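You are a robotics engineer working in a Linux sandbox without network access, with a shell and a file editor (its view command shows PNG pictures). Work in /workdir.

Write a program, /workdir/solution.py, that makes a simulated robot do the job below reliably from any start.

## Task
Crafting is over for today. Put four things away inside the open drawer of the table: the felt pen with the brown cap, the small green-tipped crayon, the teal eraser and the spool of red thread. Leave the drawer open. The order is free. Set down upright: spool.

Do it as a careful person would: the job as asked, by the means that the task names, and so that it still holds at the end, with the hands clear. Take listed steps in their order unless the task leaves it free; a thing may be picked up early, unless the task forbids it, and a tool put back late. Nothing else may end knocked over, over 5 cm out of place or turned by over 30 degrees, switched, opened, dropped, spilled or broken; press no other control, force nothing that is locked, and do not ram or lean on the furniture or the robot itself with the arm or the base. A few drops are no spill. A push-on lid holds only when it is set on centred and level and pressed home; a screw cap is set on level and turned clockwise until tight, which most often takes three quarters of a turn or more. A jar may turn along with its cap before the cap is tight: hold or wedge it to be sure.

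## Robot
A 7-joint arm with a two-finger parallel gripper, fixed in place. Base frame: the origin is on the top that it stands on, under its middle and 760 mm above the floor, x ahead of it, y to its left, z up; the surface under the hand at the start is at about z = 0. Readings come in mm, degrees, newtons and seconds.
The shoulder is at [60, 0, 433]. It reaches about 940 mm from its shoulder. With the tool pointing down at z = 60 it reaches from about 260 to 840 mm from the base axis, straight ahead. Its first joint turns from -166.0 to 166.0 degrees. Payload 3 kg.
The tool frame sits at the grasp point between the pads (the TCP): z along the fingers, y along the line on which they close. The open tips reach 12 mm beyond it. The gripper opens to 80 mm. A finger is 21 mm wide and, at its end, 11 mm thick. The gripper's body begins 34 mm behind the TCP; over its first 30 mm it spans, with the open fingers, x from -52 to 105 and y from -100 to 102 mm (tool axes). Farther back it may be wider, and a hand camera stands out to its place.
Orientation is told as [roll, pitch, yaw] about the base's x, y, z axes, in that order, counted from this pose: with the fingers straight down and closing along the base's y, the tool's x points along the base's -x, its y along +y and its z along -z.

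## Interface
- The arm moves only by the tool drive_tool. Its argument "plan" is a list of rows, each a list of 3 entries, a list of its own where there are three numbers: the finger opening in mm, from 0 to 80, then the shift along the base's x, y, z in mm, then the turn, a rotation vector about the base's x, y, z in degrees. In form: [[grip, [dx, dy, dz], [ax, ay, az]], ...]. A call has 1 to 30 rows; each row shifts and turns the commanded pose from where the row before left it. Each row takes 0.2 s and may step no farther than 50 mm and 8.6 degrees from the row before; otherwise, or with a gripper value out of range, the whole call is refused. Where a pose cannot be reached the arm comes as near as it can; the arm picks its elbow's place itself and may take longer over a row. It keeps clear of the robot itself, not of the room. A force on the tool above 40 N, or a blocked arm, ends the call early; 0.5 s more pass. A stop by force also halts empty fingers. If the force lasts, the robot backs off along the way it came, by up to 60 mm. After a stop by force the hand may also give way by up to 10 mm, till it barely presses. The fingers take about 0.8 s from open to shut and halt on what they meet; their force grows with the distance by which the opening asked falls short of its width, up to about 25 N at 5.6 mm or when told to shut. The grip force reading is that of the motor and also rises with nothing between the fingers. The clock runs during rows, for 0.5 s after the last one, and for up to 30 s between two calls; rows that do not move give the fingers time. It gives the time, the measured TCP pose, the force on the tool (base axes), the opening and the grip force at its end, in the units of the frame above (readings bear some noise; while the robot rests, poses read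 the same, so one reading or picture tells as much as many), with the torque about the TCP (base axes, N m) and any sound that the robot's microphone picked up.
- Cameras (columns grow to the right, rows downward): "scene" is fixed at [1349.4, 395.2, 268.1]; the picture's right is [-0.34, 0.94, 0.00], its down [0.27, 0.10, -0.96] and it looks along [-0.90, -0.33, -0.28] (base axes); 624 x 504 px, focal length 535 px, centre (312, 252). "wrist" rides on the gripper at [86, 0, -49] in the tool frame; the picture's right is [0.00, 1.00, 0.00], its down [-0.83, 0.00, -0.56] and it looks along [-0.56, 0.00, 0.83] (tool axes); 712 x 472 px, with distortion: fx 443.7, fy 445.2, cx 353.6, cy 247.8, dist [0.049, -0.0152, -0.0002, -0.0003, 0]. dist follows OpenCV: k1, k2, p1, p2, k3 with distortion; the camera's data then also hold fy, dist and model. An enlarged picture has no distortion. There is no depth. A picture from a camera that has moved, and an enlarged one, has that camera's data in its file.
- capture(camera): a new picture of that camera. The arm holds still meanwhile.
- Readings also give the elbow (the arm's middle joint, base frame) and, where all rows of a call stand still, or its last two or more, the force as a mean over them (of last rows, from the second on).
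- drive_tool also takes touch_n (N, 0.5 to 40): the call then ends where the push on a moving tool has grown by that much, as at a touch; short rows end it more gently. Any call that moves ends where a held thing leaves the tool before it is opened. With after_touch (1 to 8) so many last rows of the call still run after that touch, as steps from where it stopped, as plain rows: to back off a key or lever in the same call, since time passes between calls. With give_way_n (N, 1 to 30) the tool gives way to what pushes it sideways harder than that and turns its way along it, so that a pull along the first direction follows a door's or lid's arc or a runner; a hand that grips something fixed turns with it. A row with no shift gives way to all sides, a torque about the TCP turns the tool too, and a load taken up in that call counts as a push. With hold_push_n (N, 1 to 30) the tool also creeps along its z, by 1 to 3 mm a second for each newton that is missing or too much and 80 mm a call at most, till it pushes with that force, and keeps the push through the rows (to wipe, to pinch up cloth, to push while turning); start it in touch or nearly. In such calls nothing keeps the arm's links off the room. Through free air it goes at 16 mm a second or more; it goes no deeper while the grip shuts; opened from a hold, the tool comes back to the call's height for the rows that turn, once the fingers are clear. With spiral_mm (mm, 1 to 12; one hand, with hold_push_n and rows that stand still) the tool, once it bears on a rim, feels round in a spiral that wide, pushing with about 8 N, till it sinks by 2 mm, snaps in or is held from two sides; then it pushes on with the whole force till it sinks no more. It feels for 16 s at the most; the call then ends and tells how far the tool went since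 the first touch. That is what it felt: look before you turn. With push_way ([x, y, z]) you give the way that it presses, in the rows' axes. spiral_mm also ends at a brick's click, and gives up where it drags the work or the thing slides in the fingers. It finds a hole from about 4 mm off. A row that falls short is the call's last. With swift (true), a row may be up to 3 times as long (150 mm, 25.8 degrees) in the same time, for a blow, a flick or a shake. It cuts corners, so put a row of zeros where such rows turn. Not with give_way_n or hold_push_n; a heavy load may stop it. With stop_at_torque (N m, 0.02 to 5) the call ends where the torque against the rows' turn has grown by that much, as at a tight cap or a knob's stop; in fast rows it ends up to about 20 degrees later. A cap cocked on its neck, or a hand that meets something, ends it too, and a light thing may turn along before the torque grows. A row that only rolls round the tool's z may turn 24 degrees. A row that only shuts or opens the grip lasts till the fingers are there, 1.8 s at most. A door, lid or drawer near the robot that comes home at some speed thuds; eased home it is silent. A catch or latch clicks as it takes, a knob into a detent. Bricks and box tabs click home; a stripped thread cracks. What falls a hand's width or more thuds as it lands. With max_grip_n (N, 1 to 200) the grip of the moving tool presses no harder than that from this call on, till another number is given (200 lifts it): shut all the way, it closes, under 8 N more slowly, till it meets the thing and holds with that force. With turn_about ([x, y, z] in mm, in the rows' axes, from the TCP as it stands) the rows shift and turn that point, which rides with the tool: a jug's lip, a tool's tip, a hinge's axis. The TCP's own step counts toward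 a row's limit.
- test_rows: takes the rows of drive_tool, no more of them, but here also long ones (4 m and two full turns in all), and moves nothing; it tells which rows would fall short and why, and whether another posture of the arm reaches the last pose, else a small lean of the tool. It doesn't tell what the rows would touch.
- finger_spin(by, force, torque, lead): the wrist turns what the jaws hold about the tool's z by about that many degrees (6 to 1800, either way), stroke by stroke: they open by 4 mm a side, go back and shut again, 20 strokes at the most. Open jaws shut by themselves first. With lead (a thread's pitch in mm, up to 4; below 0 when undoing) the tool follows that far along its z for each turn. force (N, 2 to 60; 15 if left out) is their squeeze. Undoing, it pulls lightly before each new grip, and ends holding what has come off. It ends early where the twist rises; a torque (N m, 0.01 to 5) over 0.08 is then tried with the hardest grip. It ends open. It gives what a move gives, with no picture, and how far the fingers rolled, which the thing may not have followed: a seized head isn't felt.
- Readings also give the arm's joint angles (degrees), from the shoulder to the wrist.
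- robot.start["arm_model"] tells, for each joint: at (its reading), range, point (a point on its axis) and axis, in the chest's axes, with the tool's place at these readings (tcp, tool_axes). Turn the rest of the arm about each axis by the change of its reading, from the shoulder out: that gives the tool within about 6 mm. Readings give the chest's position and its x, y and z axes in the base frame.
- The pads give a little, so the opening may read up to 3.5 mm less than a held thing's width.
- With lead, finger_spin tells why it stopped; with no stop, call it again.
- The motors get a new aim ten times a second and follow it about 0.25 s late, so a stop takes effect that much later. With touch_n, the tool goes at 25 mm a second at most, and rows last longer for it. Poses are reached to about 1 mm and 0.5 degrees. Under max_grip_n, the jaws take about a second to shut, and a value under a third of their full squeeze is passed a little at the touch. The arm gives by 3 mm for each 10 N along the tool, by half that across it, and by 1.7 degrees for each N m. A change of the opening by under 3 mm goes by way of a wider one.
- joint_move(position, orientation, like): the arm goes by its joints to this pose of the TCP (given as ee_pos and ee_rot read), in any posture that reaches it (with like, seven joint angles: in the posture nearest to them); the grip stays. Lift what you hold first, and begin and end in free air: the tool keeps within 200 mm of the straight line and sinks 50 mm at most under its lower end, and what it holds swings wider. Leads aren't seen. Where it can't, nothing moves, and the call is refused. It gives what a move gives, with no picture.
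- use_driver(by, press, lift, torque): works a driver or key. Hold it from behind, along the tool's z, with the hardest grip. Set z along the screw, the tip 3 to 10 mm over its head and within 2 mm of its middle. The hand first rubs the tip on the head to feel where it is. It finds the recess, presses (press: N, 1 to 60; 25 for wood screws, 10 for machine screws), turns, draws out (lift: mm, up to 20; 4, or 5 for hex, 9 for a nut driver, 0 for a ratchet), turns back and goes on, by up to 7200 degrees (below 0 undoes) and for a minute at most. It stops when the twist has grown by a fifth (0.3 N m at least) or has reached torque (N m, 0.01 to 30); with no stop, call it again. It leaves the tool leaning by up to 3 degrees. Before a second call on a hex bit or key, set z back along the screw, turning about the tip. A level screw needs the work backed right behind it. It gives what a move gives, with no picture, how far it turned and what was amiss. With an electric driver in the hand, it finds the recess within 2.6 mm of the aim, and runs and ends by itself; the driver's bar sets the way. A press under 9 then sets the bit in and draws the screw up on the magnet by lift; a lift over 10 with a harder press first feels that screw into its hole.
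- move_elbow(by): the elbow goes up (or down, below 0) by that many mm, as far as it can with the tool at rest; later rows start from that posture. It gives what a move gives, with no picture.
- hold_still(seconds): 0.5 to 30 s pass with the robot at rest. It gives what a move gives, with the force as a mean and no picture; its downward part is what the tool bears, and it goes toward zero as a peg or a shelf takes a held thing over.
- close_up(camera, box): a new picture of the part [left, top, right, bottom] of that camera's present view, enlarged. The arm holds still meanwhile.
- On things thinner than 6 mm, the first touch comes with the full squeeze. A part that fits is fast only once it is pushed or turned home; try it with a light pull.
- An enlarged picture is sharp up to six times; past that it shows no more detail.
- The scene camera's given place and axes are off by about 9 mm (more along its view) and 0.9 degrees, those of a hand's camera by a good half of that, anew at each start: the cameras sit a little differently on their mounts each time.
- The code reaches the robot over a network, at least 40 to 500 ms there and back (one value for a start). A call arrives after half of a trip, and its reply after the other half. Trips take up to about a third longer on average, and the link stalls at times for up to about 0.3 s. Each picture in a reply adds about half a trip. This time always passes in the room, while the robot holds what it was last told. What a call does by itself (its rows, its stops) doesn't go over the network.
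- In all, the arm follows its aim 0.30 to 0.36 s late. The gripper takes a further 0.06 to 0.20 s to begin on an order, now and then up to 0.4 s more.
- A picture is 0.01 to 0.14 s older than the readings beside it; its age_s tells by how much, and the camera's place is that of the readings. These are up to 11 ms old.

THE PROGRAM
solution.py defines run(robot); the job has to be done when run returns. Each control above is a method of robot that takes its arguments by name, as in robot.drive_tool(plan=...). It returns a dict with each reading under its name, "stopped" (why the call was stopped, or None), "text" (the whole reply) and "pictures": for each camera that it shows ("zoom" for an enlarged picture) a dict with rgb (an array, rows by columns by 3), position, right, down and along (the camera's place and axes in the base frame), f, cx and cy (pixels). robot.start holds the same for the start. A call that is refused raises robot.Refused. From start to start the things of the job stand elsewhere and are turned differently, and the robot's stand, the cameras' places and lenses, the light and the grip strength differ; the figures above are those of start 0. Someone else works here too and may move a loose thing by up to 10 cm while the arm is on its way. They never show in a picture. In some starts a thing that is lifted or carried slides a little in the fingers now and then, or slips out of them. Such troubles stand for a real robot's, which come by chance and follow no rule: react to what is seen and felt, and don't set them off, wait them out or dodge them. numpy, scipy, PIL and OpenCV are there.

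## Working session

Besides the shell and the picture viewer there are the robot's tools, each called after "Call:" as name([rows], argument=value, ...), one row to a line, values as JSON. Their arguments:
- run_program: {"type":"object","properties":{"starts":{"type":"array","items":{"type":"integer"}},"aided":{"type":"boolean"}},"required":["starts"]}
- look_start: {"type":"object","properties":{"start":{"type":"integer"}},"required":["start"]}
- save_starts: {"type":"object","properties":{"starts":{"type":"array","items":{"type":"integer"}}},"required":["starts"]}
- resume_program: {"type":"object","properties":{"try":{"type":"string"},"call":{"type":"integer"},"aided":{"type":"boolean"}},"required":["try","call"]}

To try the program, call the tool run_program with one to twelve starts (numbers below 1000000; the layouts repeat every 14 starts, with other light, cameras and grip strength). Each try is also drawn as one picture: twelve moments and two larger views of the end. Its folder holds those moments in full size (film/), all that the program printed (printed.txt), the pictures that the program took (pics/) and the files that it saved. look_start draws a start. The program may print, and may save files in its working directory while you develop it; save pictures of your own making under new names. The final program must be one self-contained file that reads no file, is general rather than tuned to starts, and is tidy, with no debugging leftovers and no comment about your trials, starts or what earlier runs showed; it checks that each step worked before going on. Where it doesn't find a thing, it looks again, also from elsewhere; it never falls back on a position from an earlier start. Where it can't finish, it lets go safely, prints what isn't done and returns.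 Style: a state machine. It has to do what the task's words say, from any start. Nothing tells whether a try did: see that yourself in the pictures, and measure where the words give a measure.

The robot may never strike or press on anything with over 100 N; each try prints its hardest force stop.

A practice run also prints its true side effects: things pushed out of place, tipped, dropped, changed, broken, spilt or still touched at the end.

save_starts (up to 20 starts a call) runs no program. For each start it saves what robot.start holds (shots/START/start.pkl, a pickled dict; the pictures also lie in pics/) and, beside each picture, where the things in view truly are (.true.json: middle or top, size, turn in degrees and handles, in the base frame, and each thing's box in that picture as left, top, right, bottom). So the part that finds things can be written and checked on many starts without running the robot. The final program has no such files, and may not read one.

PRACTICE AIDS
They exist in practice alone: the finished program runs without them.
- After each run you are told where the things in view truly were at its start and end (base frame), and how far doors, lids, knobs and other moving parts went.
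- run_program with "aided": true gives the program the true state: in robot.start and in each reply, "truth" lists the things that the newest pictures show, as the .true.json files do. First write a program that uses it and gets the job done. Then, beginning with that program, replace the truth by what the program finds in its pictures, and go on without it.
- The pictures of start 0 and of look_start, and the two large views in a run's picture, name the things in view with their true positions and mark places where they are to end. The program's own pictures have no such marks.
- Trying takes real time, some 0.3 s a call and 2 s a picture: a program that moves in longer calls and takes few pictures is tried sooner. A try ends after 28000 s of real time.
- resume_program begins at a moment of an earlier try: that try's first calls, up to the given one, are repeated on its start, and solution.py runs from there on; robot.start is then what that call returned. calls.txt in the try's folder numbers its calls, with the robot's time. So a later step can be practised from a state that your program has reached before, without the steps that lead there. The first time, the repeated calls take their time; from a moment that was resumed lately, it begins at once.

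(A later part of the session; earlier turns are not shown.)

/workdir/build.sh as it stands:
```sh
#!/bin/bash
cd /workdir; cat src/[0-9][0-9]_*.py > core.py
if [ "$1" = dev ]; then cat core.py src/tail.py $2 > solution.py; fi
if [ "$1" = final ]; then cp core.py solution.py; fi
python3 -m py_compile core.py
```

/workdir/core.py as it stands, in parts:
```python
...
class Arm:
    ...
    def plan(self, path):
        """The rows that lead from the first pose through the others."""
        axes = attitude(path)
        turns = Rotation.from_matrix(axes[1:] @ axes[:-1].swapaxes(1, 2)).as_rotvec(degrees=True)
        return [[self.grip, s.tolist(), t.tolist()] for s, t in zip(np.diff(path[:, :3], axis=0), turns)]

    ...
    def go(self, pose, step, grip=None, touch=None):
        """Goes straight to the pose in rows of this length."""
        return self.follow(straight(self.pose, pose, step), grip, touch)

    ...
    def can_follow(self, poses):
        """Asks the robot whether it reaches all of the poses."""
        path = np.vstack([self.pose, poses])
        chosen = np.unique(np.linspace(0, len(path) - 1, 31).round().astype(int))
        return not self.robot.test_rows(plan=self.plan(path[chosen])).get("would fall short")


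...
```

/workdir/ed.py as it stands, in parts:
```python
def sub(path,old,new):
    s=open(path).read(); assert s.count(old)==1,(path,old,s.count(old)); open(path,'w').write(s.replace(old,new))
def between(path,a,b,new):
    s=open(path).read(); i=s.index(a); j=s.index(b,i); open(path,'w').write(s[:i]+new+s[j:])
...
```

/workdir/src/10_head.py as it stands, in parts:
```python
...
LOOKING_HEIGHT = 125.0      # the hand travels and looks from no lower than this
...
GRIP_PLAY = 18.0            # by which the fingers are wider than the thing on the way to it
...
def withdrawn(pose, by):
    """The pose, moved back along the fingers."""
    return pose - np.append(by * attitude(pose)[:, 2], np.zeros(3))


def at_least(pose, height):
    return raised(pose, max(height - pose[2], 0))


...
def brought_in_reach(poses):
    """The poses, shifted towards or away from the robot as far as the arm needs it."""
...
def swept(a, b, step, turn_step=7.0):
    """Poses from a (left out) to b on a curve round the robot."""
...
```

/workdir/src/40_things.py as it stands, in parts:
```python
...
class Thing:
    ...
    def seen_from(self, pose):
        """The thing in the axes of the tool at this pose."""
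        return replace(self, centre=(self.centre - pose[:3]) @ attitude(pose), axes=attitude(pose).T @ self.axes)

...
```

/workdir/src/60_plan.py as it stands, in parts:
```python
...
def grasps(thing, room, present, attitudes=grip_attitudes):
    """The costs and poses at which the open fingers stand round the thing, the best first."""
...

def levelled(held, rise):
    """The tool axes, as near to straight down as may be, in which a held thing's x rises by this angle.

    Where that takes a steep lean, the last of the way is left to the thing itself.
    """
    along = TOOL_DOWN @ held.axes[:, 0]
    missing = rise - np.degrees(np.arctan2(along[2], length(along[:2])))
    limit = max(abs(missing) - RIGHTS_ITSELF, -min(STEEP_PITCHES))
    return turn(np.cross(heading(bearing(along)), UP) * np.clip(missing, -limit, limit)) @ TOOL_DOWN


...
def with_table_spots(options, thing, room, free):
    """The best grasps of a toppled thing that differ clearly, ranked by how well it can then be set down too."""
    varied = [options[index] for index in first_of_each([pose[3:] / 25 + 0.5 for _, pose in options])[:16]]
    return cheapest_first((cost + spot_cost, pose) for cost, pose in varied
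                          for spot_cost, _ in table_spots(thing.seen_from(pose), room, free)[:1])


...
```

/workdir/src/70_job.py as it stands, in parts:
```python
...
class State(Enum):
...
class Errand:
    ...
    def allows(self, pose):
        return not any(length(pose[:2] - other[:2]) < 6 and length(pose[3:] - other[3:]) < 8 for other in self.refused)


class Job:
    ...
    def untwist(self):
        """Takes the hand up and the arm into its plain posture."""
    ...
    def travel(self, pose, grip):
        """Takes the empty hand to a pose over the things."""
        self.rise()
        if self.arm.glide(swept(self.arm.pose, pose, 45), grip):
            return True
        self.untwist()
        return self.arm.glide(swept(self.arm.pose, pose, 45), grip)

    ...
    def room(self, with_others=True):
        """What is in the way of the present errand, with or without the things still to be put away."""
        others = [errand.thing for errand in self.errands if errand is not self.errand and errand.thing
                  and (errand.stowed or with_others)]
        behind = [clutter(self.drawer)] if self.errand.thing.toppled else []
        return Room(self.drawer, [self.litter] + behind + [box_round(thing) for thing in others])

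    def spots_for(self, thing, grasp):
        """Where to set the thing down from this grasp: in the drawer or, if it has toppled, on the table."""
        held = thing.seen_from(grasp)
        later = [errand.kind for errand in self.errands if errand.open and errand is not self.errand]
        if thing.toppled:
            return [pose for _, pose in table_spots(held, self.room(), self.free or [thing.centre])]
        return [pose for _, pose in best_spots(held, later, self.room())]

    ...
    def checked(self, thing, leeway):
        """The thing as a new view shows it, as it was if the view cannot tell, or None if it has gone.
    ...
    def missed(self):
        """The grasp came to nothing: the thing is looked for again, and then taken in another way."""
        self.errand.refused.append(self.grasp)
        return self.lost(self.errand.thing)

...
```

```bash
cd /workdir && cat src/70_job.py; cat src/tail.py; cat hook_table.py; cat ed.py tr2.sh last.py
```

```text
# ---------------------------------------------------------------- the job

class State(Enum):
    SURVEY = auto()
    CHOOSE = auto()
    SEARCH = auto()
    LOCATE = auto()
    APPROACH = auto()
    GRIP = auto()
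    CARRY = auto()
    SET_DOWN = auto()
    LET_GO = auto()
    INSPECT = auto()
    FINISH = auto()
    DONE = auto()


@dataclass(eq=False)
class Errand:
    """What is known of one of the things to put away."""
    kind: Kind
    thing: Thing = None                             # where it was last seen or left
    leads: list = field(default_factory=list)       # where to look for it, the likeliest first
    doubles: list = field(default_factory=list)     # other things that look like it
    refused: list = field(default_factory=list)     # grasps that the hand could not take
    stowed: bool = False
    fell: bool = False                              # it slipped, and has not been set down since
    deferred: bool = False
    tries: int = 0
    steady: int = 0                                 # missed grasps after which it still was in the same place
    searches: int = 0

    @property
    def open(self):
        return not self.stowed and self.tries <= MOST_TRIES and (bool(self.leads) or self.searches < MOST_SEARCHES)

    def is_double(self, thing):
        return any(length(thing.centre - other.centre) < 25 for other in self.doubles)

    def allows(self, pose):
        return not any(length(pose[:2] - other[:2]) < 6 and length(pose[3:] - other[3:]) < 8 for other in self.refused)


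class Job:
    """The state machine: each state is a method that returns the next state."""

    def __init__(self, robot):
        self.robot, self.arm, self.camera = robot, Arm(robot), Camera()
        self.errands = [Errand(kind) for kind in KINDS]
        self.errand = self.drawer = self.litter = None
        self.grasp = self.held = None
        self.spots = []         # poses for setting the held thing down, the best first
        self.free = []          # places on the table from which a thing was taken
        self.searched = {}      # the views taken of each patch of the table in searches
        self.surveys = self.refusals = 0

    def run(self):
        state = State.SURVEY
        for step in itertools.count():
            if step == MOST_STEPS:
                state = State.FINISH
            try:
                state = getattr(self, state.name.lower())()
            except self.robot.Refused as refusal:
                print(f"The robot refused a call: {refusal}")
                state = self.after_refusal(state)
            if state is State.DONE:
                break
        left = [errand.kind.name for errand in self.errands if not errand.stowed]
        print("Not put away: " + ", ".join(left) if left else "All four things are in the drawer.")

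    def after_refusal(self, state):
        """The state to go on from when the robot has refused a call in this one."""
        self.refusals += 1
        if state is State.FINISH:
            return State.DONE
        if self.refusals > MOST_REFUSALS:
            return State.FINISH
        if self.held:
            return self.next_spot()
        return State.CHOOSE if self.errand else State.SURVEY

    # ---- moving and looking

    def rise(self):
        """Takes the hand straight up to where it can travel."""
        for _ in range(2):
            if self.arm.pose[2] < LOOKING_HEIGHT - 10:
                self.arm.go(brought_in_reach(at_least(self.arm.pose, LOOKING_HEIGHT)), 25)

    def untwist(self):
        """Takes the hand up and the arm into its plain posture."""
        self.rise()
        angle = azimuth(self.arm.pose)
        place = SHOULDER * [1, 1, 0] + 420 * heading(angle) + 270 * UP
        ready = np.array([*place, np.clip(self.arm.pose[3], angle - 60, angle + 150), 0, 0])
        self.arm.go(ready, 40)
        self.arm.swing(ready)

    def travel(self, pose, grip):
        """Takes the empty hand to a pose over the things."""
        self.rise()
        if self.arm.glide(swept(self.arm.pose, pose, 45), grip):
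            return True
        self.untwist()
        return self.arm.glide(swept(self.arm.pose, pose, 45), grip)

    def look(self):
        return View(self.robot.capture(camera="wrist")["pictures"]["wrist"], self.arm.width, self.camera)

    def look_at(self, points, distance, slant, used):
        """A view of the points from about this distance and slant, from elsewhere than the views used."""
        pose = outlook(self.drawer, points, distance, slant, self.arm.pose, used)
        if pose is not None:
            self.travel(pose, grip=0)
        return self.look()

    def look_round(self):
        """Views of all that is within reach; each round takes them from other places than the one before."""
        angles = np.arange(-105.0, 106.0, 21.0) * (-1 if azimuth(self.arm.pose) > 0 else 1)
        pitches = np.resize(np.roll([0.0, 28.0], self.surveys), len(angles))
        poses = pose_of(SHOULDER * [1, 1, 0] + 380 * heading(angles) + 430 * UP, pitched(angles, pitches))
        self.surveys += 1
        self.travel(poses[np.abs(angles - azimuth(self.arm.pose)).argmin()], grip=0)
        self.travel(poses[0], grip=0)
        views = []
        for pose in poses:
            if not self.arm.swing(pose):
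                self.travel(pose, grip=0)
            views.append(self.look())
        return views

    def look_into_drawer(self):
        """Two views of the whole drawer, from well apart."""
        xs, ys = np.array([10, self.drawer.depth - 30]), np.array([-1, 1]) * (DRAWER_HALF - 20)
        floor = grid(span(*xs, 50), span(*ys, 90), [DRAWER_FLOOR])
        rim = grid(xs + [-10, 50], ys * 1.2, [DRAWER_RIM])
        views = []
        for _ in range(2):
            views.append(self.look_at(self.drawer.placed(np.vstack([floor, rim])), 430, 18, views))
        return views

    def look_over(self, place):
        """A view of the patch of table round the place, from elsewhere than in earlier searches."""
        used = self.searched.setdefault(tuple(place.round()), [])
        used.append(self.look_at(place + grid([-170, 0, 170], [-170, 0, 170], [0]), 430, 20, used))
        return used[-1:]

    def search_views(self, near):
        """Views, a few at a time, round a thing's last place, of the drawer, and of all the table within reach."""
        patches = self.drawer.placed(grid([-130, -380], np.arange(-1500, 1501, 250), [0]))
        patches = patches[(np.abs(length(patches - SHOULDER * [1, 1, 0]) - 520) < 330) & (patches[:, 0] > 0)]
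        if near is not None:
            yield self.look_over(near.centre) + self.look_over(near.centre)
        yield self.look_into_drawer()
        for patch in patches[np.abs(azimuth(patches) - azimuth(self.arm.pose)).argsort()]:
            yield self.look_over(patch)

    # ---- what the views and the readings tell

    def sightings(self, errand, views):
        return [(thing, view) for view in views for thing in sightings(errand.kind, view, self.drawer.supports)
                if not errand.is_double(thing)]

    def leads_in(self, errand, seen):
        """The sighted places that are worth a close look; those that two views agree on come first."""
        twice = agreed(seen)
        errand.doubles += [thing for thing in twice if thing.sureness > SURE and not self.drawer.bears(thing, doubt=12)]
        leads = []
        for thing in sorted(twice + [thing for thing, _ in seen],
                            key=lambda thing: thing.toppled - (thing in twice) / 3 - thing.sureness):
            new = all(length(thing.centre - other.centre) > 55 for other in leads + errand.doubles)
            if new and thing.sureness > SURE:
                leads.append(thing)
        return leads

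    def room(self, with_others=True):
        """What is in the way of the present errand, with or without the things still to be put away."""
        others = [errand.thing for errand in self.errands if errand is not self.errand and errand.thing
                  and (errand.stowed or with_others)]
        behind = [clutter(self.drawer)] if self.errand.thing.toppled else []
        return Room(self.drawer, [self.litter] + behind + [box_round(thing) for thing in others])

    def spots_for(self, thing, grasp):
        """Where to set the thing down from this grasp: in the drawer or, if it has toppled, on the table."""
        held = thing.seen_from(grasp)
        later = [errand.kind for errand in self.errands if errand.open and errand is not self.errand]
        if thing.toppled:
            return [pose for _, pose in table_spots(held, self.room(), self.free or [thing.centre])]
        return [pose for _, pose in best_spots(held, later, self.room())]

    def worth_resetting(self, errand):
        """Whether the thing only fell into the drawer, and can well be taken up and set down properly."""
        return errand.fell and errand.tries < MOST_TRIES // 2 and any(
            cost < DETOUR for cost, _ in grasps(errand.thing, self.room(), self.arm.pose))

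    def checked(self, thing, leeway):
        """The thing as a new view shows it, as it was if the view cannot tell, or None if it has gone.

        The leeway tells how far off it may seem, along each of the tool's axes.
        """
        view = self.look()
        now = tracked(thing, view)
        if now.sureness > SURE / 2 and length((now.centre - thing.centre) @ attitude(self.arm.pose) / leeway) < 1:
            return now
        return None if gone(thing, view) and self.errand.steady < 2 else thing

    def holding(self):
        return self.arm.width > 4.0

    def lost(self, thing):
        """The thing is not where it should be: it has to be looked for round this place."""
        self.held = None
        self.errand.thing, self.errand.leads = thing, [thing]
        return State.LOCATE

    def missed(self):
        """The grasp came to nothing: the thing is looked for again, and then taken in another way."""
        self.errand.refused.append(self.grasp)
        return self.lost(self.errand.thing)

    def dropped(self):
        """The thing has left the fingers and lies somewhere under them."""
        print(f"The {self.errand.kind.name} slipped out of the fingers.")
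        self.errand.fell = True
        thing = self.held.carried_to(self.arm.pose)
        return self.lost(thing.resting_on(self.drawer.level_under(thing.centre)))

    def next_spot(self):
        """The spot cannot be had: the held thing goes to the next best."""
        self.errand.tries += 1
        self.spots.pop(0)
        return State.CARRY if self.spots and self.errand.tries < MOST_TRIES else State.FINISH

    def lift_towards(self, spot):
        """Lifts the held thing and takes it over the spot; False if it does not get there."""
        arm = self.arm
        start, end = (at_least(pose, CARRYING_HEIGHT + pose[2] - self.held.carried_to(pose).bottom)
                      for pose in (arm.pose, spot))
        arm.go(brought_in_reach(start), 12)
        return self.holding() and arm.glide(way_between(arm.pose, end, self.drawer)) and self.holding()

    # ---- the states

    def survey(self):
        """Looks round, calibrates the camera, and finds the drawer and leads to the things."""
        views = self.look_round()
        for view in views:
            self.camera.learn_from(view)
        self.camera.calibrate()
        self.drawer = found_drawer(views)
        close = self.look_into_drawer()
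        for view in close:
            self.camera.learn_from(view)
        self.camera.calibrate()
        self.drawer = fitted_drawer(fitted_drawer(self.drawer, self.camera.views, 3, 20), close, 1.5, 8)
        if self.drawer.sureness < 0.45:
            print("The open drawer was not found in this round of views.")
            return State.SURVEY if self.surveys < MOST_SEARCHES else State.FINISH
        self.litter = Litter(self.drawer, close)
        for errand in self.errands:
            errand.leads = self.leads_in(errand, self.sightings(errand, views + close))
            errand.thing = errand.leads[0] if errand.leads else None
        return State.CHOOSE

    def choose(self):
        """Takes up the next errand; a thing that has not been seen at all is searched for first."""
        errands = [errand for errand in self.errands if errand.open]
        if not errands:
            return State.FINISH
        self.errand = min(errands, key=lambda errand: errand.thing is not None or errand.searches > 0)
        if self.arm.twisted:
            self.untwist()
        return State.LOCATE if self.errand.leads else State.SEARCH

    def search(self):
        """Looks for the thing from new places; the first search ends at the first good lead."""
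        errand, seen = self.errand, []
        errand.searches += 1
        for views in self.search_views(errand.thing):
            seen += self.sightings(errand, views)
            if errand.searches == 1 and any(thing.sureness > 2 * SURE for thing, _ in seen):
                break
        errand.leads = self.leads_in(errand, seen)
        errand.thing = errand.thing or next(iter(errand.leads), None)
        return State.CHOOSE

    def locate(self):
        """Takes close views of the likeliest place till two of them agree on the thing."""
        errand = self.errand
        lead = errand.leads.pop(0)
        views, seen, thing = [], [], None
        while thing is None and len(views) < (5 if seen else 3):
            target = surest(thing for thing, view in seen if view is views[-1]) or lead
            points = target.centre + np.vstack([radius * heading(np.arange(0, 360, 45)) for radius in (25, 110)])
            views.append(self.look_at(points, 260, 30, views))
            seen += self.sightings(errand, views[-1:])
            thing = surest(thing for thing in agreed(seen) if thing.sureness > SURE and self.drawer.bears(thing))
            if thing and thing.kind is SPOOL:
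                thing = headed(thing, views)
        if thing is None:
            return State.CHOOSE
        errand.steady = errand.steady + 1 if errand.refused and length(thing.centre - lead.centre) < 5 else 0
        level = DRAWER_FLOOR if self.drawer.holds(thing) else 0.0
        errand.thing = thing.resting_on(level) if thing.bottom < level + 8 else thing
        errand.doubles += [other for other in errand.leads if length(other.centre - thing.centre) > 55]
        errand.leads, errand.searches = [], 0
        errand.stowed = self.drawer.holds(thing) and not thing.toppled and not self.worth_resetting(errand)
        return State.CHOOSE if errand.stowed else State.APPROACH

    def approach(self):
        """Plans the grip and where to set the thing down, and takes the open hand close over it."""
        errand, thing, arm = self.errand, self.errand.thing, self.arm
        if thing.toppled or arm.twisted:
            self.untwist()
        options = [option for option in grasps(thing, self.room(), arm.pose) if errand.allows(option[1])]
        if not errand.deferred and any(other.open for other in self.errands if other is not errand):
            alone = grasps(thing, self.room(with_others=False), arm.pose)
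            if alone and (not options or options[0][0] > alone[0][0] + 1.0):
                errand.deferred, errand.leads = True, [thing]
                self.errands.sort(key=lambda other: other is errand)
                return State.CHOOSE
        if thing.toppled and options:
            options = with_table_spots(options, thing, self.room(), self.free or [thing.centre])
        errand.tries += 1
        self.spots = []
        for _, self.grasp in options[:60]:
            hover = brought_in_reach(withdrawn(self.grasp, 70))
            above = brought_in_reach(at_least(hover, LOOKING_HEIGHT))
            if arm.can_follow(np.vstack([swept(arm.pose, above, 60, 20), hover, self.grasp])):
                self.spots = self.spots_for(thing, self.grasp)
            if self.spots:
                break
        if not self.spots or errand.tries > MOST_TRIES:
            errand.leads = [thing]
            self.untwist()
            return State.CHOOSE
        if not (self.travel(above, thing.seen_from(self.grasp).width + GRIP_PLAY) and arm.go(hover, 10, touch=3)):
            return self.missed()
        now = self.checked(thing, leeway=[7, 7, 7])
        if now is None:
            return self.missed()
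        errand.thing = now
        swing = turn(wrapped(bearing(now.axes[:, 1]) - bearing(thing.axes[:, 1])) * UP)
        self.grasp = pose_of(now.centre + swing @ (self.grasp[:3] - thing.centre), swing @ attitude(self.grasp))
        return State.GRIP

    def grip(self):
        """Goes down round the thing, feels for the surface under a flat one, and shuts the fingers."""
        thing, arm = self.errand.thing, self.arm
        flat = not thing.on_end
        if not (arm.go(withdrawn(self.grasp, 35), 10, touch=3) and arm.go(raised(self.grasp, 5 * flat), 3, touch=3)):
            return self.missed()
        if flat:
            free = arm.go(raised(self.grasp, -5), 1, touch=2)
            arm.go(self.grasp if free else raised(arm.pose, TIP_GAP), 5)
        if self.checked(thing, leeway=[20, 6, 20]) is None:
            return self.missed()
        arm.set_grip(0)
        held = thing.seen_from(arm.pose)
        if arm.width > held.width + 8 or not self.holding():
            arm.set_grip(max(arm.width, held.width) + RELEASE_PLAY)
            return self.missed()
        self.held = held.moved([0, -held.centre[1], 0])
        if abs(thing.bottom) < 1:
            self.free.append(thing.centre)
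        return State.CARRY

    def carry(self):
        """Takes the thing over its spot and makes sure that the arm can go down there."""
        if self.lift_towards(self.spots[0]) and self.arm.can_follow(straight(self.arm.pose, self.spots[0], 30)):
            return State.SET_DOWN
        if self.holding():
            self.untwist()
        return self.next_spot() if self.holding() else self.dropped()

    def set_down(self):
        """Lowers the thing till it touches, at about the height where it should."""
        arm, spot = self.arm, self.spots[0]
        if arm.go(raised(spot, MOST_SLIDE), 10, touch=3):
            arm.go(raised(spot, -6), 1, touch=2)
        if not self.holding():
            return self.dropped()
        if length(arm.pose[:2] - spot[:2]) > 6 or arm.pose[2] > spot[2] + MOST_SLIDE:
            return self.next_spot()
        return State.LET_GO

    def let_go(self):
        """Opens the fingers a little and lifts them off the thing."""
        arm, errand = self.arm, self.errand
        thing = self.held.carried_to(arm.pose)
        arm.set_grip(max(arm.width, self.held.width) + RELEASE_PLAY)
        arm.go(raised(arm.pose, 35), 8)
        self.held, errand.fell = None, False
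        errand.thing = thing.resting_on(self.drawer.level_under(thing.centre))
        errand.stowed = self.drawer.holds(errand.thing)
        return State.INSPECT if errand.stowed else self.lost(errand.thing)

    def inspect(self):
        """Looks into the drawer. What is not plainly where it was put, and the spool always, gets a closer look."""
        views = self.look_into_drawer()
        self.litter = Litter(self.drawer, views)
        for errand in self.errands:
            if errand.stowed:
                thing = surest(tracked(errand.thing, view) for view in views)
                if thing.sureness > SURE and self.drawer.holds(thing) and errand.kind is not SPOOL:
                    errand.thing = thing
                else:
                    errand.stowed, errand.leads = False, [errand.thing]
        return State.CHOOSE

    def finish(self):
        """Puts anything still held back where it was taken, and takes the hand clear."""
        arm = self.arm
        if self.held:
            self.lift_towards(self.grasp)
            arm.go(raised(arm.pose, self.drawer.level_under(arm.pose) - arm.pose[2]), 3, touch=2)
            arm.set_grip(arm.width + RELEASE_PLAY)
        self.untwist()
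        arm.set_grip(80)
        return State.DONE


def run(robot):
    Job(robot).run()


# ======== development log (not part of the final program)
import pickle, time, traceback
HOOKS={}
def run(robot):
    np.set_printoptions(precision=1,suppress=True,linewidth=200)
    job=Job(robot); LOG=[]; F=open('trace.txt','w'); cur=['']; notes=[]
    def P(*a): print(*a,file=F); F.flush()
    cap=robot.capture
    class Proxy:
        def __getattr__(s,n): return getattr(robot,n)
        def capture(s,**k):
            r=cap(**k); e=job.errand
            LOG.append(dict(tag=cur[0],pic=r['pictures']['wrist'],truth=r.get('truth'),pose=job.arm.pose,width=job.arm.width,
                kind=e.kind.name if e else None,thing=(e.thing.centre,e.thing.axes) if e and e.thing else None,held=(job.held.centre,job.held.axes) if job.held else None))
            P('   pic',len(LOG)-1,job.arm.pose); return r
        def drive_tool(s,**k):
            r=robot.drive_tool(**k)
            if r['stopped'] or r.get('sound') or k.get('touch_n'): P('   drive',len(k['plan']),k.get('touch_n'),r['ee_pos'],'w',r['gripper_width'],'F',r['contact_force'],(r['stopped'] or '').replace('the force on the tool changed by as much as was asked','TOUCH').split('; the comm')[0][:150],r.get('sound') or '')
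            if r['stopped'] and 'as much as was asked' not in r['stopped']: notes.append(cur[0]+':'+r['stopped'][18:60])
            if len(k['plan'])==1 and k['plan'][0][0]==0 and cur[0]=='grip': P('   shut',r['ee_pos'],'w',r['gripper_width'],'F',r['contact_force'])
            extra=[x for x in r if x not in KEYS and not x.startswith('stopped')]
            if extra: P('   keys',{x:r[x] for x in extra})
            if any(x.startswith('out of reach') for x in r): notes.append(cur[0]+':short')
            return r
        def move_elbow(s,**k):
            r=robot.move_elbow(**k); P('   elbow',np.int32(job.arm.reading['joint angles']),np.int32(r['joint angles'])); return r
        def joint_move(s,**k):
            try: return robot.joint_move(**k)
            except robot.Refused as e: P('   joint_move refused',str(e)[:150]); raise
        def test_rows(s,**k):
            r=robot.test_rows(**k)
            if 'every row' not in r['text']: P('   test',r['text'][:150])
            return r
    KEYS={"stops so far","joints allow a turn about the tool's z of",'clock','ee_pos','ee_rot','contact_force','ft_torque','gripper_width','grasp_force','joint angles','elbow','chest position','chest axes','stopped','text','pictures','truth','mean force'}
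    job.robot=job.arm.robot=Proxy()
    seq=[]
    def wrap(name):
        f=getattr(job,name)
        def g():
            cur[0]=name; t=time.process_time()
            if 'pre_'+name in HOOKS: HOOKS['pre_'+name](job)
            r=f(); e=job.errand; th=e.thing if e else None
            if name in('carry','set_down') and job.held and 'truth' in robot.start:
                job.look(); h=job.held.carried_to(job.arm.pose); nm={'spool':'thread spool'}.get(e.kind.name,e.kind.name)
                c=h.centre-(14.25*h.axes[:,0] if e.kind is PEN else 0)
                tr=min((x for x in LOG[-1]['truth'] if x['name']==nm),key=lambda x:length(x['centre']-c),default=None)
                if tr:
                    d=(tr['centre']-c); P('  inhand',d,'tilt',tr.get('tilt'))
                    if length(d)>3.5: notes.append('%s slid %s tilt %s'%(nm,d.round(),tr.get('tilt')))
            P(name,'->',r.name,'t',job.arm.reading['clock'],'cpu %.1f'%(time.process_time()-t),e.kind.name if e else '',*((th.centre,'yaw %.0f'%bearing(th.axes[:,0]),'up' if th.on_end else '','s %.2f'%th.sureness) if th else ()),'w',job.arm.width,'j',np.int32(job.arm.reading['joint angles']))
            if name=='survey':
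                P('  mount',job.camera.mount,'drawer',job.drawer.origin,'%.1f %.1f %.2f'%(job.drawer.yaw,job.drawer.depth,job.drawer.sureness))
            if name in('survey','search'):
                for e in job.errands: P('  ',e.kind.name,[(np.int32(x.centre).tolist(),round(x.sureness,2)) for x in e.leads],'dbl',[np.int32(x.centre).tolist() for x in e.doubles])
            if name=='approach' and r is not State.CHOOSE: P('  grasp',job.grasp,'spot',job.spots[0],job.drawer.local(job.spots[0][:3]))
            if name!='choose': seq.append((e.kind.name[:2].upper()+':' if name=='locate' else '')+name[:3])
            return r
        setattr(job,name,g)
    for s in State:
        if s is not State.DONE: wrap(s.name.lower())
    try: job.run()
    except Exception: P(traceback.format_exc()); print('CRASH',traceback.format_exc()[-400:])
    print(' '.join(seq).replace('loc app gri car set let ins','ok'),notes or '')
    d=job.drawer
    pickle.dump(dict(log=LOG,mount=job.camera.mount,drawer=(d.origin,d.yaw,d.depth) if d else None),open('log.pkl','wb'))

# ---- practice hook: only the spool; it is laid over on the table once
_done=[]
def _only(job):
    job.errands=[e for e in job.errands if e.kind is SPOOL]
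def _topple(job):
    if _done or job.errand.kind is not SPOOL: return
    _done.append(1); arm=job.arm
    rng=np.random.default_rng(int(arm.pose[0]*1000)%9999)
    arm.go(raised(arm.pose,25),10)
    p=arm.pose; sg=rng.choice([-1,1])
    ax=attitude(p)[:,1]
    q=pose_of(p[:3],turn(ax*(44 if sg>0 else -44))@attitude(p))
    if not arm.can_follow([q]): q=pose_of(p[:3],turn(ax*(-44 if sg>0 else 44))@attitude(p))
    arm.go(raised(q,25),10); arm.go(raised(q,-5),10,touch=3); arm.set_grip(60); arm.go(raised(arm.pose,60),10); arm.set_grip(0)
HOOKS['pre_choose']=_only
HOOKS['pre_carry']=_topple
def sub(path,old,new):
    s=open(path).read(); assert s.count(old)==1,(path,old,s.count(old)); open(path,'w').write(s.replace(old,new))
def between(path,a,b,new):
    s=open(path).read(); i=s.index(a); j=s.index(b,i); open(path,'w').write(s[:i]+new+s[j:])
H,A,C,T,D,P,J=('src/%s.py'%n for n in '10_head 20_arm 30_camera 40_things 50_drawer 60_plan 70_job'.split())
#!/bin/bash
grep -v "^choose\|^   pic\|^   elbow\|^locate -> APP" runs/$1/trace.txt | awk '!/^   drive/ || /TOUCH|stopped|thud|click/' | sed -e 's/  */ /g' -e 's/ j \[.*//' -e 's/cpu [0-9.]* //' -e 's/stopped in row//' -e 's/ spot .*\] \[.*\]$//' | cut -c1-${4:-170} | tail -n +${2:-1} | head -n ${3:-200}
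import pickle,sys,numpy as np,glob
for p in sys.argv[1:]:
    D=pickle.load(open(p+'/log.pkl','rb')); out={}
    for r in D['log'][-4:]:
        for t in r['truth'] or []:
            if t['name'] in('felt pen','crayon','eraser','thread spool'): out[(t['name'][:6],)+tuple(np.round(np.array(t['centre'][:2])/12).astype(int))]=(t['name'][:6],[int(x) for x in t['centre']],t.get('tilt'))
    print(p,*out.values())
```

```bash
cd /workdir && cp -r src src_v2 && python3 - <<'E'
from ed import *
between(J,'    def approach(self):','        now = self.checked(thing, leeway=[7, 7, 7])','''    def plan(self):
        """Chooses a grip that the arm can reach, and where to set the thing down from it."""
        errand, thing, arm = self.errand, self.errand.thing, self.arm
        if thing.toppled or arm.twisted:
            self.untwist()
        options = [option for option in grasps(thing, self.room(), arm.pose) if errand.allows(option[1])]
        if self.better_later(options):
            errand.deferred, errand.leads = True, [thing]
            self.errands.sort(key=lambda other: other is errand)
            return State.CHOOSE
        if thing.toppled and options:
            options = with_table_spots(options, thing, self.room(), self.free or [thing.centre])
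        errand.tries += 1
        for _, grasp in options[:60] if errand.open else []:
            above, hover = stations(grasp)
            if arm.can_follow(np.vstack([swept(arm.pose, above, 60, 20), hover, grasp])):
                self.grasp, self.spots = grasp, self.spots_for(thing, grasp)
                if self.spots:
                    return State.APPROACH
        errand.leads = [thing]
        self.untwist()
        return State.CHOOSE

    def approach(self):
        """Takes the open hand close over the thing, and corrects the grip by a look from there."""
        errand, thing, arm = self.errand, self.errand.thing, self.arm
        above, hover = stations(self.grasp)
        if not (self.travel(above, thing.seen_from(self.grasp).width + GRIP_PLAY) and arm.go(hover, 10, touch=3)):
            return self.missed()
''')
sub(J,'''    LOCATE = auto()
''','''    LOCATE = auto()
    PLAN = auto()
''')
sub(J,'return State.CHOOSE if errand.stowed else State.APPROACH','return State.CHOOSE if errand.stowed else State.PLAN')
sub(J,'''    def worth_resetting(self, errand):''','''    def better_later(self, options):
        """Whether another thing, which is still to be put away, is in the way of these grips and should go first."""
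        errand = self.errand
        if errand.deferred or not any(other.open for other in self.errands if other is not errand):
            return False
        alone = grasps(errand.thing, self.room(with_others=False), self.arm.pose)
        return bool(alone) and (not options or options[0][0] > alone[0][0] + 1.0)

    def worth_resetting(self, errand):''')
sub(P,'''def levelled(held, rise):''','''def stations(grasp):
    """The poses on the way down to a grasp: at the height of travel, and close over the thing."""
    hover = brought_in_reach(withdrawn(grasp, 70))
    return brought_in_reach(at_least(hover, LOOKING_HEIGHT)), hover


def levelled(held, rise):''')
sub('src/tail.py',"if name=='approach' and r is not State.CHOOSE","if name=='plan' and r is not State.CHOOSE")
sub('src/tail.py',"'loc app gri car set let ins'","'loc pla app gri car set let ins'")
E
sed -i 's/locate -> APP/locate -> PLA/' tr2.sh
awk 'length>120 {print FILENAME": "FNR}' src/[0-9]*.py; ./build.sh dev hook_table.py && echo built
```

```text
built
```

Call:
run_program(starts=[1,4,8,11], aided=true)

```text
start 1: the program ran to its end; ended at 295 s after 133 calls; force stops 0; side effects: none; picture: runs/026_start1/film.png
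truly, at the start (base frame, mm): felt pen middle [345.0, -10.0, 21.0], turned -82.0 degrees; table left drawer top [283.0, 566.0, -113.0], turned -135.0 degrees; crayon middle [220.0, 332.0, 4.0], turned -18.0 degrees; eraser middle [411.0, 354.0, 6.0], turned -58.0 degrees; thread spool middle [454.0, 488.0, 22.0], turned 70.0 degrees; crayon middle [172.0, 518.0, -109.0], turned -158.0 degrees; left table drawer middle [273.0, 575.0, -90.0], slid to 310.0 (shut 0.0, open 310.0)
truly, at the end (base frame, mm): felt pen middle [345.0, -10.0, 21.0], turned -82.0 degrees; table left drawer top [283.0, 566.0, -113.0], turned -135.0 degrees; crayon middle [220.0, 332.0, 4.0], turned -18.0 degrees; eraser middle [411.0, 354.0, 6.0], turned -58.0 degrees; thread spool middle [242.0, 589.0, -91.0], turned -40.0 degrees; crayon middle [172.0, 518.0, -109.0], turned -158.0 degrees; left table drawer middle [273.0, 575.0, -90.0], slid to 310.0 (shut 0.0, open 310.0)
truly, parts that move: left table drawer slides from 0 (shut) to 310 (open) mm: 310 at the start, 310 to 310 on the way, 310 at the end; wire stand turns from 0 (shut) to 125 (open) degrees: -0 at the start, -0 to -0 on the way, -0 at the end
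The spool slipped out of the fingers.
All four things are in the drawer.
sur SP:loc pla app gri car SP:loc pla app gri car set let SP:loc pla app SP:ok SP:loc fin ['carry:short']

start 4: the program ran to its end; ended at 921 s after 348 calls; force stops 0; side effects: thread spool tipped; picture: runs/026_start4/film.png
truly, at the start (base frame, mm): felt pen middle [380.0, 25.0, 21.0], turned -82.0 degrees; table left drawer top [318.0, 601.0, -113.0], turned -135.0 degrees; crayon middle [341.0, 471.0, 4.0], turned -80.0 degrees; eraser middle [504.0, 579.0, 6.0], turned -60.0 degrees; thread spool middle [342.0, 247.0, 22.0], turned -136.0 degrees; card fence middle [424.0, 70.0, 16.0], turned -171.0 degrees; pen cap middle [303.0, 14.0, 22.0], turned -82.0 degrees; bamboo board middle [456.0, 16.0, 8.0], turned -142.0 degrees; left table drawer middle [309.0, 610.0, -90.0], slid to 310.0 (shut 0.0, open 310.0); art brush middle [728.0, 357.0, 5.0], turned -131.0 degrees; crayon middle [208.0, 554.0, -109.0], turned -158.0 degrees; art brush middle [740.0, 327.0, 5.0], turned -134.0 degrees; sponge middle [728.0, 460.0, 16.0]
truly, at the end (base frame, mm): felt pen middle [380.0, 25.0, 21.0], turned -82.0 degrees; table left drawer top [318.0, 601.0, -113.0], turned -135.0 degrees; crayon middle [341.0, 471.0, 4.0], turned -80.0 degrees; eraser middle [504.0, 579.0, 6.0], turned -60.0 degrees; thread spool middle [311.0, 385.0, 14.0], turned 179.0 degrees; card fence middle [424.0, 70.0, 16.0], turned -171.0 degrees; pen cap middle [303.0, 14.0, 22.0], turned -82.0 degrees; crayon middle [208.0, 554.0, -109.0], turned -158.0 degrees; left table drawer middle [309.0, 610.0, -90.0], slid to 310.0 (shut 0.0, open 310.0)
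truly, parts that move: left table drawer slides from 0 (shut) to 310 (open) mm: 310 at the start, 310 to 310 on the way, 310 at the end; right table drawer slides from 0 (shut) to 310 (open) mm: 0 at the start, 0 to 0 on the way, 0 at the end
The spool slipped out of the fingers.
The spool slipped out of the fingers.
The spool slipped out of the fingers.
The spool slipped out of the fingers.
The spool slipped out of the fingers.
The spool slipped out of the fingers.
The spool slipped out of the fingers.
Not put away: spool
sur SP:loc pla app gri car SP:loc pla app gri car set let SP:loc pla app gri car SP:loc pla app gri car set let SP:loc pla app gri car SP:loc pla app gri car set SP:loc pla app gri car SP:loc pla app gri SP:loc pla app gri car SP:loc pla app gri car SP:loc pla app gri car set let SP:loc pla app gri car car fin ['carry:the held thing left the tool; the commande', 'carry:the held thing left the tool; the commande', 'set_down:the held thing left the tool; the commande', 'carry:the held thing left the tool; the commande', 'carry:the held thing left the tool; the commande', 'carry:the held thing left the tool; the commande', 'thread spool slid [ -2.   0. -16.] tilt 90', 'carry:short', 'carry:short', 'carry:short', 'carry:short']

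start 8: the program ran to its end; ended at 377 s after 178 calls; force stops 0; side effects: none; picture: runs/026_start8/film.png
truly, at the start (base frame, mm): felt pen middle [337.0, -251.0, 21.0], turned -127.0 degrees; table left drawer top [700.0, 200.0, -113.0], turned 180.0 degrees; crayon middle [653.0, -79.0, 4.0], turned -62.0 degrees; eraser middle [781.0, 7.0, 6.0], turned 164.0 degrees; thread spool middle [690.0, 78.0, 22.0], turned 43.0 degrees; crayon middle [588.0, 245.0, -109.0], turned 157.0 degrees; left table drawer middle [700.0, 213.0, -90.0], slid to 310.0 (shut 0.0, open 310.0)
truly, at the end (base frame, mm): felt pen middle [337.0, -251.0, 21.0], turned -127.0 degrees; table left drawer top [700.0, 200.0, -113.0], turned 180.0 degrees; crayon middle [653.0, -79.0, 4.0], turned -62.0 degrees; eraser middle [781.0, 7.0, 6.0], turned 164.0 degrees; thread spool middle [666.0, 264.0, -91.0], turned -170.0 degrees; crayon middle [588.0, 245.0, -109.0], turned 157.0 degrees; left table drawer middle [700.0, 213.0, -90.0], slid to 310.0 (shut 0.0, open 310.0)
truly, parts that move: left table drawer slides from 0 (shut) to 310 (open) mm: 310 at the start, 310 to 310 on the way, 310 at the end; glue gun trigger turns from 0 (shut) to 24 (open) degrees: -0 at the start, -0 to -0 on the way, -0 at the end; wire stand turns from 0 (shut) to 125 (open) degrees: -0 at the start, -0 to -0 on the way, -0 at the end
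The spool slipped out of the fingers.
The spool slipped out of the fingers.
All four things are in the drawer.
sur SP:loc pla app gri car SP:loc pla app gri car set let SP:loc pla app gri car SP:loc pla app gri car set let SP:ok SP:loc fin ['carry:short', 'carry:the held thing left the tool; the commande']

start 11: the program ran to its end; ended at 631 s after 265 calls; force stops 0; side effects: none; picture: runs/026_start11/film.png
truly, at the start (base frame, mm): felt pen middle [613.0, 251.0, 21.0], turned 53.0 degrees; table left drawer top [250.0, -200.0, -113.0], turned 0.0 degrees; crayon middle [552.0, 116.0, 4.0], turned -3.0 degrees; eraser middle [334.0, 57.0, 6.0], turned -40.0 degrees; thread spool middle [544.0, 71.0, 22.0], turned 95.0 degrees; card fence middle [550.0, 250.0, 16.0], turned -36.0 degrees; bamboo board middle [566.0, 311.0, 8.0], turned -7.0 degrees; pen cap middle [676.0, 204.0, 22.0], turned 53.0 degrees; art brush middle [133.0, 262.0, 5.0], turned 4.0 degrees; art brush middle [145.0, 292.0, 5.0], turned 1.0 degrees; foam egg middle [335.0, 502.0, 27.0], turned -70.0 degrees
truly, at the end (base frame, mm): felt pen middle [613.0, 251.0, 21.0], turned 53.0 degrees; table left drawer top [250.0, -200.0, -113.0], turned 0.0 degrees; crayon middle [548.0, 166.0, 4.0], turned -3.0 degrees; eraser middle [334.0, 57.0, 6.0], turned -40.0 degrees; thread spool middle [320.0, -272.0, -91.0], turned -171.0 degrees; left table drawer middle [250.0, -213.0, -90.0], slid to 310.0 (shut 0.0, open 310.0); crayon middle [362.0, -245.0, -109.0], turned -23.0 degrees; crayon middle [192.0, -273.0, -109.0], turned 24.0 degrees
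truly, parts that move: sharpener crank turns from 0 (shut) to 360 (open) degrees: 0 at the start, 0 to 0 on the way, 0 at the end; left table drawer slides from 0 (shut) to 310 (open) mm: 310 at the start, 310 to 310 on the way, 310 at the end; right table drawer slides from 0 (shut) to 310 (open) mm: 0 at the start, 0 to 0 on the way, 0 at the end; wire stand turns from 0 (shut) to 125 (open) degrees: -0 at the start, -0 to -0 on the way, -0 at the end; glue gun trigger turns from 0 (shut) to 24 (open) degrees: -0 at the start, -0 to -0 on the way, -0 at the end
The spool slipped out of the fingers.
The spool slipped out of the fingers.
The spool slipped out of the fingers.
The spool slipped out of the fingers.
All four things are in the drawer.
sur SP:loc pla app gri car SP:loc pla app gri car SP:loc pla app gri SP:loc pla app gri car set let SP:loc pla app gri car SP:loc pla app gri car SP:loc pla app gri car set let SP:loc pla app gri car set let SP:ok SP:loc fin ['carry:the held thing left the tool; the commande', 'carry:the held thing left the tool; the commande', 'carry:the held thing left the tool; the commande', 'thread spool slid [ 0.  1. -9.] tilt 0', 'thread spool slid [ 0. -0. -9.] tilt 0']
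```

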